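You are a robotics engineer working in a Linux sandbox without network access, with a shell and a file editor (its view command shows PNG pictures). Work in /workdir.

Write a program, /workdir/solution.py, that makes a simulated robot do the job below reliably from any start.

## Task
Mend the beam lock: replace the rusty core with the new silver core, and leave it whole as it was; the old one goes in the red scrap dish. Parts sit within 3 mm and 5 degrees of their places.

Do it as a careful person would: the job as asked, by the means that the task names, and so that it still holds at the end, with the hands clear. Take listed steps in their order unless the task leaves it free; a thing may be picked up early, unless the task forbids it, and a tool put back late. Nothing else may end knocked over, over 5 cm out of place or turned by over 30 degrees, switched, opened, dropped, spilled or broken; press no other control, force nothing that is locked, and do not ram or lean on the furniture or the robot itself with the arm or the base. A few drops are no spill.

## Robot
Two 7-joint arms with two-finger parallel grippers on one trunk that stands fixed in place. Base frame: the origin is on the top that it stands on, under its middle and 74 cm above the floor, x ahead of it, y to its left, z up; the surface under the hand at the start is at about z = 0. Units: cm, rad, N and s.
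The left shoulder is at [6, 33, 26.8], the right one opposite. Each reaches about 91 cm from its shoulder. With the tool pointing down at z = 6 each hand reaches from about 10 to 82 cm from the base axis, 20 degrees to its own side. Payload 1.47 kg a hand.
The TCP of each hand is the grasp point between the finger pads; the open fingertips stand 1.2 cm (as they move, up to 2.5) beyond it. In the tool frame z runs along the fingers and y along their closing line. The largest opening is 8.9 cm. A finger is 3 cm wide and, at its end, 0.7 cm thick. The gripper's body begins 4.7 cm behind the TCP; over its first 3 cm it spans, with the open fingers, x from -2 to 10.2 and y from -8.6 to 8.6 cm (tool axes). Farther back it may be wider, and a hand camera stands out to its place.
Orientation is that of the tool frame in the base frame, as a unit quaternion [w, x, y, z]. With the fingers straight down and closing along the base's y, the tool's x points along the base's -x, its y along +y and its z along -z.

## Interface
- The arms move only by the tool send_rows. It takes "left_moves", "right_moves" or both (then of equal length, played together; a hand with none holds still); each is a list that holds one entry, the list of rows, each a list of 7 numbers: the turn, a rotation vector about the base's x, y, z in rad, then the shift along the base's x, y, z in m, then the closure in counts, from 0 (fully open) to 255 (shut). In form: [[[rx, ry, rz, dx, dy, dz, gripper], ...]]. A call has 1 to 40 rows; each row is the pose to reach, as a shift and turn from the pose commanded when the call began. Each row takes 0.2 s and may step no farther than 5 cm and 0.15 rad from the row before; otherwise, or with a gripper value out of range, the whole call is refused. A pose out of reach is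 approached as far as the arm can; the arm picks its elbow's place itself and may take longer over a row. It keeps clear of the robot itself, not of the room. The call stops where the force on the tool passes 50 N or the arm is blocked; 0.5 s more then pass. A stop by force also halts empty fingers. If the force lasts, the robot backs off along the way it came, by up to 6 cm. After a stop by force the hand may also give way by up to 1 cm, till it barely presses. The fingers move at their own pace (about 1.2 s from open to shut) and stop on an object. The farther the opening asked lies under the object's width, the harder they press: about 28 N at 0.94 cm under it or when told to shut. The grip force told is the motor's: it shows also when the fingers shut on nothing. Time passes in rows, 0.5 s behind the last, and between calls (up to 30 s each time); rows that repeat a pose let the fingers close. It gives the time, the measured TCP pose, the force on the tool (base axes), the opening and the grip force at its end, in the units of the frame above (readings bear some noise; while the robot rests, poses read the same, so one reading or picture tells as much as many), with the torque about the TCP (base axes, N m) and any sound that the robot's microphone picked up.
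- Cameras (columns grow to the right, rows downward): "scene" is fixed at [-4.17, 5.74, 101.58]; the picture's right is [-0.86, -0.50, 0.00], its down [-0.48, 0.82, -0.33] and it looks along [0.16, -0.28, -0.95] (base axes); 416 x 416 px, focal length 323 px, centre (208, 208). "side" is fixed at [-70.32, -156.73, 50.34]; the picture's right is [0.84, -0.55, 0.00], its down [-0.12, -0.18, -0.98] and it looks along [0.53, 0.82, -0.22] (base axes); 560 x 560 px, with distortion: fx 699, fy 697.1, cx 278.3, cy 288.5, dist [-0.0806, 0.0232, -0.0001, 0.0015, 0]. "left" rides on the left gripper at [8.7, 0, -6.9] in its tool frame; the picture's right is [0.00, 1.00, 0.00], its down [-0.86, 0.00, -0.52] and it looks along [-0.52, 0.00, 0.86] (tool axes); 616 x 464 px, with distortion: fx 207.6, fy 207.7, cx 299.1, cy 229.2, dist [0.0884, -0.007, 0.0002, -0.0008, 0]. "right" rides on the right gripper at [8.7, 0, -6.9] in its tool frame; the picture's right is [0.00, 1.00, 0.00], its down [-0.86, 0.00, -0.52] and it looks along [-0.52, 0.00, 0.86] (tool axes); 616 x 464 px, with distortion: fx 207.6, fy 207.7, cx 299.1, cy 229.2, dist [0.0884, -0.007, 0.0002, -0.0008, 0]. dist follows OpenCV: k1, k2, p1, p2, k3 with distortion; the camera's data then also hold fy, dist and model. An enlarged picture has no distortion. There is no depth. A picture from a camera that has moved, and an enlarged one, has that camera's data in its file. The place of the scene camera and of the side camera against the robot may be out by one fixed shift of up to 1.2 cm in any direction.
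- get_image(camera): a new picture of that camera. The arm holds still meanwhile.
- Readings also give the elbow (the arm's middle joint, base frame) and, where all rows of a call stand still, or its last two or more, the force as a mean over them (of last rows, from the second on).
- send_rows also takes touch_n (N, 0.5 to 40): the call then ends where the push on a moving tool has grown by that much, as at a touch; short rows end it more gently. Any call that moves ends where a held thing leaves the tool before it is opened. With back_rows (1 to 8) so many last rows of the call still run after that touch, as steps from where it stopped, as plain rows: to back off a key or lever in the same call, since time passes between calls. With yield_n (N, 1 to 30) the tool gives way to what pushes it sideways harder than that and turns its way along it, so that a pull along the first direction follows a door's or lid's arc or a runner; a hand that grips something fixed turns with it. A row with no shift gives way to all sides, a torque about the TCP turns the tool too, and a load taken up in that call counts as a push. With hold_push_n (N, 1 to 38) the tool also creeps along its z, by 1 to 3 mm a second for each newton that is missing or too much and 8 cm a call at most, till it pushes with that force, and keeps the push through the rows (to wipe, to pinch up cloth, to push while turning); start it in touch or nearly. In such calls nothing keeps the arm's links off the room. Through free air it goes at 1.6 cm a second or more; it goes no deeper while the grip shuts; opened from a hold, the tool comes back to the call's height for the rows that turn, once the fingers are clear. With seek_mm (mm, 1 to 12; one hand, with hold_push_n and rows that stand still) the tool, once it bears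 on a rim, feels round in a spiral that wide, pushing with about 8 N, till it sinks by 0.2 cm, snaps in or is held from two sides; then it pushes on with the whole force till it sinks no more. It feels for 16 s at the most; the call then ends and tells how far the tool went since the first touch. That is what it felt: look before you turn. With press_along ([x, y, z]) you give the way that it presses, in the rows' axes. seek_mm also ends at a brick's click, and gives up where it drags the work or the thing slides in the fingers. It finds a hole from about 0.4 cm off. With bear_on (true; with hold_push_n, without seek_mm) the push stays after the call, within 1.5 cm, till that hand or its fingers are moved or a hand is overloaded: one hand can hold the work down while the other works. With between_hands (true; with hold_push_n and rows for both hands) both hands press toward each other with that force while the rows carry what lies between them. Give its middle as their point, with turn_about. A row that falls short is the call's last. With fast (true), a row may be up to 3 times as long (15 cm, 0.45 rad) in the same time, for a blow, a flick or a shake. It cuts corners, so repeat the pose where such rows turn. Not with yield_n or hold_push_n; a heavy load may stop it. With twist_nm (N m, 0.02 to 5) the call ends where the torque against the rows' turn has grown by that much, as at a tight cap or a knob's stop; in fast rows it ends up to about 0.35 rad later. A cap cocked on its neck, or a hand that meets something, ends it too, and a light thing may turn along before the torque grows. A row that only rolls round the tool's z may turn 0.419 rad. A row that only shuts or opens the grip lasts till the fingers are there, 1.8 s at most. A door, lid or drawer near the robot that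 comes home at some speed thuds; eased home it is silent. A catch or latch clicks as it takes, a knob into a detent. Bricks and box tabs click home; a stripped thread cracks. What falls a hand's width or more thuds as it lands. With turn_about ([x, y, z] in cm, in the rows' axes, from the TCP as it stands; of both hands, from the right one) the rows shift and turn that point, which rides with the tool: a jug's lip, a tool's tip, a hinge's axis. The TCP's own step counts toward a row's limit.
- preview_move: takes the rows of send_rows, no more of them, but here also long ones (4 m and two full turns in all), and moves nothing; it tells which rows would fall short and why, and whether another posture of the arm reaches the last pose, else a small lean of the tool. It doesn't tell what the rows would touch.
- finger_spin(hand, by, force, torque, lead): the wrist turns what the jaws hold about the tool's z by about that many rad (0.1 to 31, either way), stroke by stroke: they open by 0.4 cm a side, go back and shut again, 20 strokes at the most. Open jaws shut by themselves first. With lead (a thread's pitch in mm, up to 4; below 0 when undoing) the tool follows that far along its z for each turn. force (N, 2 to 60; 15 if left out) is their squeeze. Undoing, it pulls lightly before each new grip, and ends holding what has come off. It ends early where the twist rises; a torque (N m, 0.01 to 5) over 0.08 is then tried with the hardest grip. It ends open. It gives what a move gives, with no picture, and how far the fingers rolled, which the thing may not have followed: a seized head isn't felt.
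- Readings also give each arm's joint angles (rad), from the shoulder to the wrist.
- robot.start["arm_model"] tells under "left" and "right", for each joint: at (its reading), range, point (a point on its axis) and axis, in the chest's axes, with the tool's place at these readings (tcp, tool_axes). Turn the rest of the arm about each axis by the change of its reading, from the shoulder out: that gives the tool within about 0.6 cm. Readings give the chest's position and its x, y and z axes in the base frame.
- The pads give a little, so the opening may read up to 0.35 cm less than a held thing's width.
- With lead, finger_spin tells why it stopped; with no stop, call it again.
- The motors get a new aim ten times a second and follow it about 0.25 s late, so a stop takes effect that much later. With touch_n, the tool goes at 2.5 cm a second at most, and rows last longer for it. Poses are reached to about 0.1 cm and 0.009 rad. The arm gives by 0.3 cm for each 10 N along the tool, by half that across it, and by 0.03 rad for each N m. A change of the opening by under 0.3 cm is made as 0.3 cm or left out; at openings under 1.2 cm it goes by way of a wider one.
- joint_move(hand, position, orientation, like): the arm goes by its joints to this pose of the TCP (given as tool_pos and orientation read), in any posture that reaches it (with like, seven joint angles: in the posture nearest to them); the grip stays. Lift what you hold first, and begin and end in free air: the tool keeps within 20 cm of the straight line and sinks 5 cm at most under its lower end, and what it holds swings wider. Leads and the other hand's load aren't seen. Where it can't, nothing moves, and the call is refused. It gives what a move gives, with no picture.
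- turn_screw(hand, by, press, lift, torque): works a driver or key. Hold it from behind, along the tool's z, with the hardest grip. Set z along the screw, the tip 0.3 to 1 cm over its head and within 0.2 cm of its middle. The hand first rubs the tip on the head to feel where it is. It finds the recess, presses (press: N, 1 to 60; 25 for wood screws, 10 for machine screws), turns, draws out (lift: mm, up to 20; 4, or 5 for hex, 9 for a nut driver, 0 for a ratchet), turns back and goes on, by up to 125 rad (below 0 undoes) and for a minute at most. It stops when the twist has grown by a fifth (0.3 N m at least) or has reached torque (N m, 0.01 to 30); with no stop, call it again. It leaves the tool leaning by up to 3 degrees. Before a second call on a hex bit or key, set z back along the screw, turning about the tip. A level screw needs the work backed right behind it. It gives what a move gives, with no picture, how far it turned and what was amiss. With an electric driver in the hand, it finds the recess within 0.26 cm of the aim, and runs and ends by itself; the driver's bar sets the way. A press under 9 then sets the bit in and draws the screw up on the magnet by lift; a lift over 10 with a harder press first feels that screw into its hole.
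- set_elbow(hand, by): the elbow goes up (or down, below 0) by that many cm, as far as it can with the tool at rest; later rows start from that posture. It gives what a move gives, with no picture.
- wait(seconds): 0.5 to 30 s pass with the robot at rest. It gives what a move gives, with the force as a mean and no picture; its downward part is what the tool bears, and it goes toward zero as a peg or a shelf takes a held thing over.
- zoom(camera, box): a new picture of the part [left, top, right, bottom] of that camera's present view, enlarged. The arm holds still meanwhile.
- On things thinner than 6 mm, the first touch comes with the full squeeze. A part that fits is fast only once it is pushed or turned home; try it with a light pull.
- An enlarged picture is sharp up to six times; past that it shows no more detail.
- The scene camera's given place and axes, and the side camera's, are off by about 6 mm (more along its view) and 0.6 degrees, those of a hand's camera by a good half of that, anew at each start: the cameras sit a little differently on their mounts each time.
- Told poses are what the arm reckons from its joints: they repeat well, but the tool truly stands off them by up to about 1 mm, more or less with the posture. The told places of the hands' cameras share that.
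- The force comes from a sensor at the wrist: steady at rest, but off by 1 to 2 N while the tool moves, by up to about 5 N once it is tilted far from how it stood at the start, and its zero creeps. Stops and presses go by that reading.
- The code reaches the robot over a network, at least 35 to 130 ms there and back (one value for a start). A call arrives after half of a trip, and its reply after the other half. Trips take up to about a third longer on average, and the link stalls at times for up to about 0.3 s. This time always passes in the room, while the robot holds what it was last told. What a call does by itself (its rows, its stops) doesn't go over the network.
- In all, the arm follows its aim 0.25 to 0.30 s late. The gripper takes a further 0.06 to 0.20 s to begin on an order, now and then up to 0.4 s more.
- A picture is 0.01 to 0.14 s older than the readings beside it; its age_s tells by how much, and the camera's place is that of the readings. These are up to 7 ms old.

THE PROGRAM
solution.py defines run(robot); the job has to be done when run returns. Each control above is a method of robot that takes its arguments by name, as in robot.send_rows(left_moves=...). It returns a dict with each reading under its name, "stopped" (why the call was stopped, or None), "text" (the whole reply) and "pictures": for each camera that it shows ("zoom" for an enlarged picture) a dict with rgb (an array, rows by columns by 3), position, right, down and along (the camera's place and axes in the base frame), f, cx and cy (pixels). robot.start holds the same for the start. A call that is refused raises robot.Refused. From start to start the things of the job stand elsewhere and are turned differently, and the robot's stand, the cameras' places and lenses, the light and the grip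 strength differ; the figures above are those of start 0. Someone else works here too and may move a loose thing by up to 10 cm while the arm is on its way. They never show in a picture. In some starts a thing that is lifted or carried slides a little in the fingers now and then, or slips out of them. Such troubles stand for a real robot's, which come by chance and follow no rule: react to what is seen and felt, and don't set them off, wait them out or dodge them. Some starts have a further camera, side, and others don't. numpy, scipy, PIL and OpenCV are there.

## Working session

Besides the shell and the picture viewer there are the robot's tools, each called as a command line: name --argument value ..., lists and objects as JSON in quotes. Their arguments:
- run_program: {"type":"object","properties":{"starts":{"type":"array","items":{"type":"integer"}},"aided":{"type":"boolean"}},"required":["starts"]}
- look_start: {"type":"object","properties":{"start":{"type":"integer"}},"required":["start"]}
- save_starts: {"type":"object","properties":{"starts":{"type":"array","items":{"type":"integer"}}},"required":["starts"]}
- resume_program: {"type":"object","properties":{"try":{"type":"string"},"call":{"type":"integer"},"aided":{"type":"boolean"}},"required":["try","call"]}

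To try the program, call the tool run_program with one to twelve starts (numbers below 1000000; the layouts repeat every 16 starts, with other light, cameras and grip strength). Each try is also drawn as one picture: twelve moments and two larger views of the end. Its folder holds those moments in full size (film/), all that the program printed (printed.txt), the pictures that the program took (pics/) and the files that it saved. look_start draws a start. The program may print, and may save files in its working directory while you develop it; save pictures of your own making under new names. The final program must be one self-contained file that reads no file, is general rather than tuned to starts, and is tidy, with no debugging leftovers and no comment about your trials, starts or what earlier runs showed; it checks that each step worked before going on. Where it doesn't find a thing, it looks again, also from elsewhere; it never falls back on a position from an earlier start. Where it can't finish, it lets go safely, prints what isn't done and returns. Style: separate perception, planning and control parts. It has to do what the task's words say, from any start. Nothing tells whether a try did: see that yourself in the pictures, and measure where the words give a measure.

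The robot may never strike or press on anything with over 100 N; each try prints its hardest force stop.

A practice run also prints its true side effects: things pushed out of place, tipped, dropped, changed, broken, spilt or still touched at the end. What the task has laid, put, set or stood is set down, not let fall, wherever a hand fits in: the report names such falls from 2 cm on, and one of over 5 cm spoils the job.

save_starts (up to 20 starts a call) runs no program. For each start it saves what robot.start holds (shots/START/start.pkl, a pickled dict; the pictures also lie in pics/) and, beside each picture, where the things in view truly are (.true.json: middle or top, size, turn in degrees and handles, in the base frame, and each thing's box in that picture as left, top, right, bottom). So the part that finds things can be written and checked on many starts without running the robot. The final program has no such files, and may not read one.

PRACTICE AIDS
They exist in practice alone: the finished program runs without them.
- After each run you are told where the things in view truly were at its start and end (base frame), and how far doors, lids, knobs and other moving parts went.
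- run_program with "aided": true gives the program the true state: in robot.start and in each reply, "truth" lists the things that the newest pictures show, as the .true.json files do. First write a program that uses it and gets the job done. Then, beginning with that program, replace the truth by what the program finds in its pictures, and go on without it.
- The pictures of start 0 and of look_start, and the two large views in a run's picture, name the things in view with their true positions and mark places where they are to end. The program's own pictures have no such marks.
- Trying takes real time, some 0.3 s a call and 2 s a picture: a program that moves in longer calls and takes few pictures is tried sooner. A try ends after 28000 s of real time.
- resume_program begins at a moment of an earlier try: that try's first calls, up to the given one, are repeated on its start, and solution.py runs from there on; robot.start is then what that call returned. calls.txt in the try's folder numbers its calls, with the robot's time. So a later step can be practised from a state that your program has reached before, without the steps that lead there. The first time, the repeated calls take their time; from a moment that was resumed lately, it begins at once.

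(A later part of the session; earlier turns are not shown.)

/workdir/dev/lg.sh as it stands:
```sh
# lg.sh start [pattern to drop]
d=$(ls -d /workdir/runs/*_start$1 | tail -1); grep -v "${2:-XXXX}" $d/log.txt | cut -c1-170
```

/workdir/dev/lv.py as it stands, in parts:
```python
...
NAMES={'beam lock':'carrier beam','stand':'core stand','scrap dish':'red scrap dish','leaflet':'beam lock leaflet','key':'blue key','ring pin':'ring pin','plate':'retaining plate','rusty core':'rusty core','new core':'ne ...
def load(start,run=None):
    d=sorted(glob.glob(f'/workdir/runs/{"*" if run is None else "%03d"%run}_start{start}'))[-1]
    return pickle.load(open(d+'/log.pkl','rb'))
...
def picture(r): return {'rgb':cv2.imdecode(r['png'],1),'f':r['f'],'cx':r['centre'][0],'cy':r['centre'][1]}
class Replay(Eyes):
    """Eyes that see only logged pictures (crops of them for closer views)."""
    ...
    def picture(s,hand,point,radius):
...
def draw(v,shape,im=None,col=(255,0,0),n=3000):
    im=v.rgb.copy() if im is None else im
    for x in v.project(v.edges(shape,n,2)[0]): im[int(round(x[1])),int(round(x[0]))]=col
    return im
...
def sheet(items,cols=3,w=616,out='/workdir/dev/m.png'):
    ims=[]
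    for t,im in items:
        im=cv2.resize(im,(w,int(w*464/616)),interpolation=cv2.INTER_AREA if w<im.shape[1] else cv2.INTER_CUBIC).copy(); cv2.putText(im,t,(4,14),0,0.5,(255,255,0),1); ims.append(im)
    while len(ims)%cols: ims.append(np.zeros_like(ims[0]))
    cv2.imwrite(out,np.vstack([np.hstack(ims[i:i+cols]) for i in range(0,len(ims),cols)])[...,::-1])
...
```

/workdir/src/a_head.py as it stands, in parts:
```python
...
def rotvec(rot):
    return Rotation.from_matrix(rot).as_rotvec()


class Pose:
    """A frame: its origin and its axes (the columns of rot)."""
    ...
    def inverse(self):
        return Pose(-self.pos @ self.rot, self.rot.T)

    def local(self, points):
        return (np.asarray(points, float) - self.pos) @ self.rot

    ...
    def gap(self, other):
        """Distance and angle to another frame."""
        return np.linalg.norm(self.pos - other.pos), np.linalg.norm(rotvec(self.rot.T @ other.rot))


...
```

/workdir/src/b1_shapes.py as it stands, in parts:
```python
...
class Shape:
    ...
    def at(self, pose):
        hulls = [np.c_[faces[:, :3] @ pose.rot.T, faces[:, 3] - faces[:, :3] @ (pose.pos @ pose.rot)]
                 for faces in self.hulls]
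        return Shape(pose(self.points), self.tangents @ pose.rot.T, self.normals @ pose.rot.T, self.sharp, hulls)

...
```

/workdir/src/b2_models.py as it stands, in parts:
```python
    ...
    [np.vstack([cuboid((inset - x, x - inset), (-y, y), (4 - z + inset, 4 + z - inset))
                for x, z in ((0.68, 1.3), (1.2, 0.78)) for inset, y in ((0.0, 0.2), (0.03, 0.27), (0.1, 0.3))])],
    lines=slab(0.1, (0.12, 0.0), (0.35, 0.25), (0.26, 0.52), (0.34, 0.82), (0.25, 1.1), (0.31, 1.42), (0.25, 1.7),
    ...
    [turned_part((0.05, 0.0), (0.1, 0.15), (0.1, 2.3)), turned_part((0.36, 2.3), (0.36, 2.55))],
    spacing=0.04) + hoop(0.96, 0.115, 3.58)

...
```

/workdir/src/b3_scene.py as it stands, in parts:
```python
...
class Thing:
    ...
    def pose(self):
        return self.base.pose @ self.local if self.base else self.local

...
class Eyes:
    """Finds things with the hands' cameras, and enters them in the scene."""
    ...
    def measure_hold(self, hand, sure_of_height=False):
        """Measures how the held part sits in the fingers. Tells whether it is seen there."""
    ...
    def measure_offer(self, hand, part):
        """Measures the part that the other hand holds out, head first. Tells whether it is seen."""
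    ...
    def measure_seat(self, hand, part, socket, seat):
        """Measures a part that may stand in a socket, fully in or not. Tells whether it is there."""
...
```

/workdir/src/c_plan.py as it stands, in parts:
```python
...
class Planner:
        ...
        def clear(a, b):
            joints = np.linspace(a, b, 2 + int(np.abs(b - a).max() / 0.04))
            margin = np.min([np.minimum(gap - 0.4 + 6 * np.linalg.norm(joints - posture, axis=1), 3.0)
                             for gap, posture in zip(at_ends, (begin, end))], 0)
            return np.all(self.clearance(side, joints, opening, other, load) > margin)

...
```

View /workdir/dev/m.png

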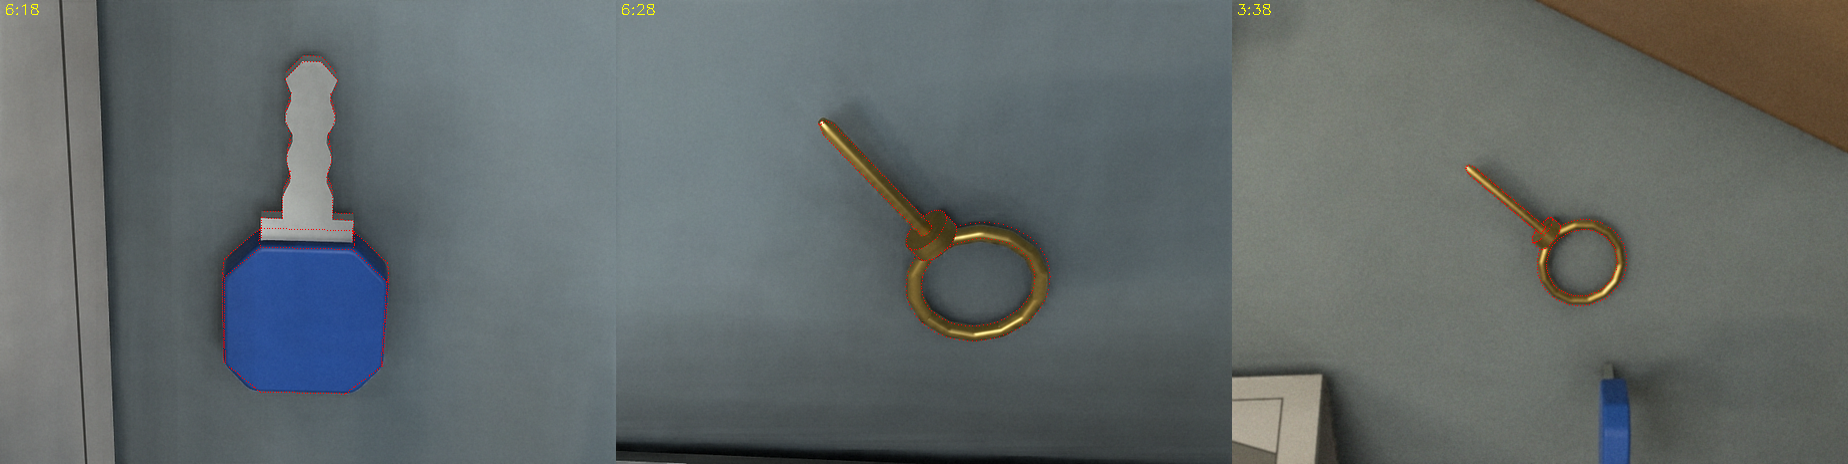

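```bash
cd /workdir && sed -i 's/for x, z in ((0.68, 1.3), (1.2, 0.78)) for inset, y in ((0.0, 0.2), (0.03, 0.27), (0.1, 0.3))/for x, z in ((0.68, 1.28), (1.18, 0.78)) for inset, y in ((0.0, 0.18), (0.03, 0.27), (0.1, 0.3))/; s/hoop(0.96, 0.115, 3.58)/hoop(0.95, 0.115, 3.58)/' src/b2_models.py; sh dev/lg.sh 6 | grep discover | head -24; cd dev; cat > x.py <<'E'
from lv import *
L=load(6,22)
for i in (19,20,29,30,31):
    r=L[i]; h=r['hands'][r['side']]; T=Pose(*h[0]); print(i,r['side'],T.pos,np.degrees(T.yaw),h[2],(T.inverse()@Pose(*r['camera'])).pos,np.degrees(rotvec(Eyes.MOUNT.rot.T@T.rot.T@r['camera'][1])))
E
python x.py; python lv.py 6: 20n 30n
```

```text
   [1] discover 0.78 r beam lock 0.75 err [ 0.14 -0.23] yaw -0.2 tilt 0.0/0
   [1] discover 0.78 r beam lock 0.58 err [ 0.14 -0.24] yaw 179.8 tilt 0.0/0
   [1] discover 0.68 r beam lock 0.76 err [ 0.14 -0.23] yaw -0.2 tilt 0.0/0
   [1] discover 0.68 r beam lock 0.59 err [ 0.14 -0.24] yaw 179.8 tilt 0.0/0
   [1] discover 0.59 r beam lock 0.76 err [ 0.14 -0.23] yaw -0.2 tilt 0.0/0
   [1] discover 0.59 r beam lock 0.59 err [ 0.14 -0.24] yaw 179.8 tilt 0.0/0
   [3] discover 0.91 r leaflet 0.82 err [ 0.19 -0.11] yaw -0.2 tilt 0.0/0
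   [3] discover 0.75 r leaflet 0.82 err [ 0.19 -0.11] yaw -0.2 tilt 0.0/0
   [5] discover 0.37 r stand 0.16 err [ -5.54 -67.41] yaw 103.8 tilt 0.0/0
   [5] discover 0.37 r stand 0.18 err [ -6.04 -66.89] yaw -175.4 tilt 0.0/0
   [5] discover 0.36 r stand 0.2 err [ -5.48 -65.19] yaw -60.2 tilt 0.0/0
   [7] discover 0.97 r scrap dish 0.82 err [ 0.2 -0.1] yaw 179.7 tilt 0.0/0
   [7] discover 0.73 r scrap dish 0.38 err [-0.21 -0.01] yaw 174.6 tilt 0.0/0
   [7] discover 0.71 r scrap dish 0.75 err [ 0.17 -0.2 ] yaw -178.8 tilt 0.0/0
   [9] discover 0.91 l stand 0.9 err [-0.08  0.06] yaw 0.2 tilt 0.0/0
   [9] discover 0.68 l stand 0.9 err [-0.08  0.06] yaw 0.2 tilt 0.0/0
   [9] discover 0.63 l stand 0.9 err [-0.08  0.06] yaw 0.2 tilt 0.0/0
   [11] discover 0.73 l new core 0.74 err [0.01 0.02 0.13] yaw -175.5 tilt 80.8/81
   [11] discover 0.61 l new core 0.39 err [-0.18  0.21  0.07] yaw 162.5 tilt 81.2/81
   [11] discover 0.60 l new core 0.44 err [-0.06  0.05  0.06] yaw -165.0 tilt 80.6/81
   [11] discover 0.75 l new core 0.43 err [0.9  1.01 0.79] yaw -0.0 tilt 0.6/81
   [27] discover 0.86 l ring pin 0.6 err [ 0.02  0.06 -0.1 ] yaw -179.3 tilt 95.9/97
   [27] discover 0.76 l ring pin 0.58 err [ 0.02  0.06 -0.1 ] yaw -179.1 tilt 95.4/97
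   [27] discover 0.75 l ring pin 0.59 err [-0.07  0.13 -0.12] yaw 175.0 tilt 96.9/97
19 left [ 29.48 -17.18   9.  ] 0.11493621395879247 [ 1.14  0.44 -0.01  1.87  0.01  0.84  1.13] [ 8.74  0.12 -6.93] [0.3  0.44 0.27]
20 right [ 29.53 -17.21   9.06] 90.3241619614083 [ 2.65  0.88 -1.97  2.79  0.96  1.04 -1.7 ] [ 8.68  0.15 -6.64] [ 0.2  -0.06  0.31]
29 left [28.72 -6.13  9.01] -89.91884520773125 [ 1.49  0.17 -0.44  2.29  0.11  0.7  -0.6 ] [ 8.76  0.13 -6.91] [0.14 0.43 0.29]
30 right [28.64 -6.16  9.  ] 0.2294126810732174 [ 2.62  0.82 -1.74  2.57  0.99  1.03  0.14] [ 8.67  0.13 -6.65] [ 0.28 -0.02  0.17]
31 left [28.75 -6.09  9.  ] 89.83786138229313 [ 1.39  0.17 -0.35  2.29  0.09  0.7   2.55] [ 8.75  0.12 -6.92] [0.23 0.41 0.19]
```

View /workdir/dev/m.png

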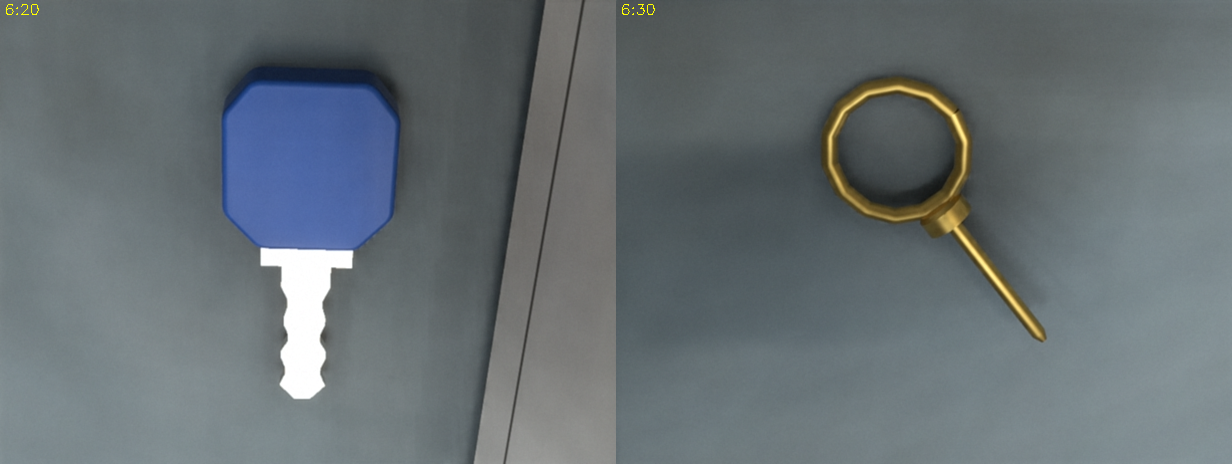

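```bash
cd /workdir/dev; cat > t9.py <<'E'
from lv import *
import lv
notes=[]
lv.note=lambda tag,hand,thing,view,pose,support: notes.append((view,pose,support))
def err(r,part,p):
    t=r['truth'][NAMES[part.name]]
    return f"{p([0,0,part.length/2])-t['centre']} yaw {(np.degrees(p.yaw)-t['yaw']+90)%180-90:.1f} tilt {np.degrees(np.arccos(min(1,p.rot[2,2]))):.1f}/{t['tilt']}"
items=[]
def redo(st,run,i):
    L=load(st,run); r=L[i]; n=r['notes'][0]; e=Replay([r],0); e.picture=lambda *a:(picture(r),e.hand.pose); part=e.by[n['name']]; notes.clear(); t0=time.time(); before=part.pose
    if n['tag']=='hold': e.measure_hold(e.hand)
    elif n['tag']=='offer': e.measure_offer(e.hand,part)
    else:
        sock=part.berth if part.base is e.scene.stand else part.home
        e.measure_seat(e.hand,part,sock,min(sock.seats,key=lambda seat: seat.gap(part.local)[1]))
    v,p,s=notes[-1]; print(st,i,n['tag'],part.name,round(s,2),err(r,part,p),'prior',err(r,part,before),'tip',e.hand.pose.local(p.pos),round(time.time()-t0,1))
    items.append((f'{st}:{i}',draw(v,part.shape.at(p))))
if __name__=='__main__':
    for a in sys.argv[1:]:
        if '/' in a: run,st=map(int,a.split('/'))
        else: redo(st,run,int(a))
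    sheet(items[-6:],3,520)
E
python t9.py 22/3 15 27 22/6 13 23 21/2 14 16 19 20 22
```

```text
3 15 hold key 0.69 [ 0.1 -0.1 -0. ] yaw -0.1 tilt 1.3/0 prior [-0.01 -0.08  0.05] yaw 0.1 tilt 0.3/0 tip [-0.07  0.    5.6 ] 0.6
3 27 hold ring pin 0.67 [-0.1   0.04  0.05] yaw 0.9 tilt 1.2/0 prior [-0.11  0.03  0.04] yaw 0.2 tilt 0.1/0 tip [-0.06  0.    5.19] 0.5
6 13 hold key 0.74 [ 0.33  0.02 -0.25] yaw 0.6 tilt 1.4/0 prior [-0.01  0.02  0.06] yaw 0.2 tilt 0.1/0 tip [-0.4   0.02  5.86] 0.5
6 23 hold ring pin 0.71 [-0.13  0.01  0.07] yaw -0.5 tilt 0.8/0 prior [-0.12  0.04  0.03] yaw 0.1 tilt 0.1/0 tip [0.01 0.   5.16] 0.5
2 14 hold key 0.7 [ 0.01 -0.3  -0.37] yaw 1.5 tilt 1.0/1 prior [-0.05  0.05 -0.06] yaw 0.5 tilt 0.3/1 tip [-0.41  0.01  5.86] 0.5
2 16 seat key 0.63 [-0.03  0.07 -0.02] yaw -1.2 tilt 6.2/6 prior [-0.01  0.29 -0.  ] yaw -0.4 tilt 0.0/6 tip [ 0.24  0.15 11.94] 0.8
2 19 hold ring pin 0.64 [-0.09 -0.02 -0.14] yaw -1.8 tilt 1.0/0 prior [-0.07  0.1  -0.04] yaw -0.2 tilt 0.2/0 tip [-0.12 -0.    5.3 ] 0.5
2 20 hold ring pin 0.65 [ 0.04 -0.2  -0.16] yaw -0.4 tilt 4.3/7 prior [ 0.07 -0.3   0.01] yaw -0.4 tilt 0.1/7 tip [-0.38 -0.01  5.36] 0.5
2 22 seat ring pin 0.46 [ 0.11 -0.63  0.  ] yaw 0.2 tilt 9.3/11 prior [ 0.09 -0.88  0.01] yaw -1.2 tilt 0.0/11 tip [-0.52 -0.02 11.53] 0.8
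```

View /workdir/dev/m.png

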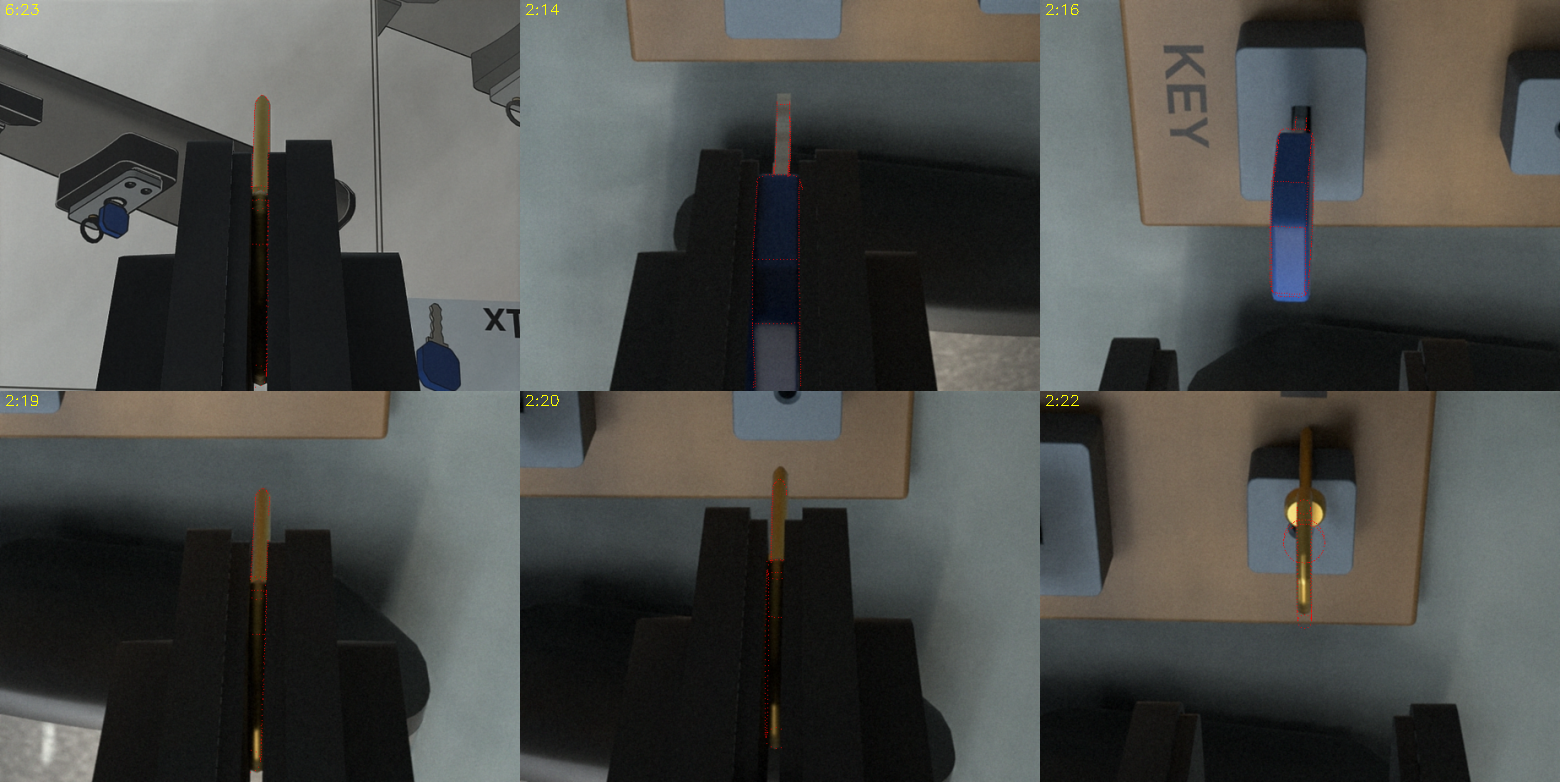

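```bash
cd /workdir/dev; python lv.py 6: 0n 1n 3: 0n 1n
```

```text
(no output)
```

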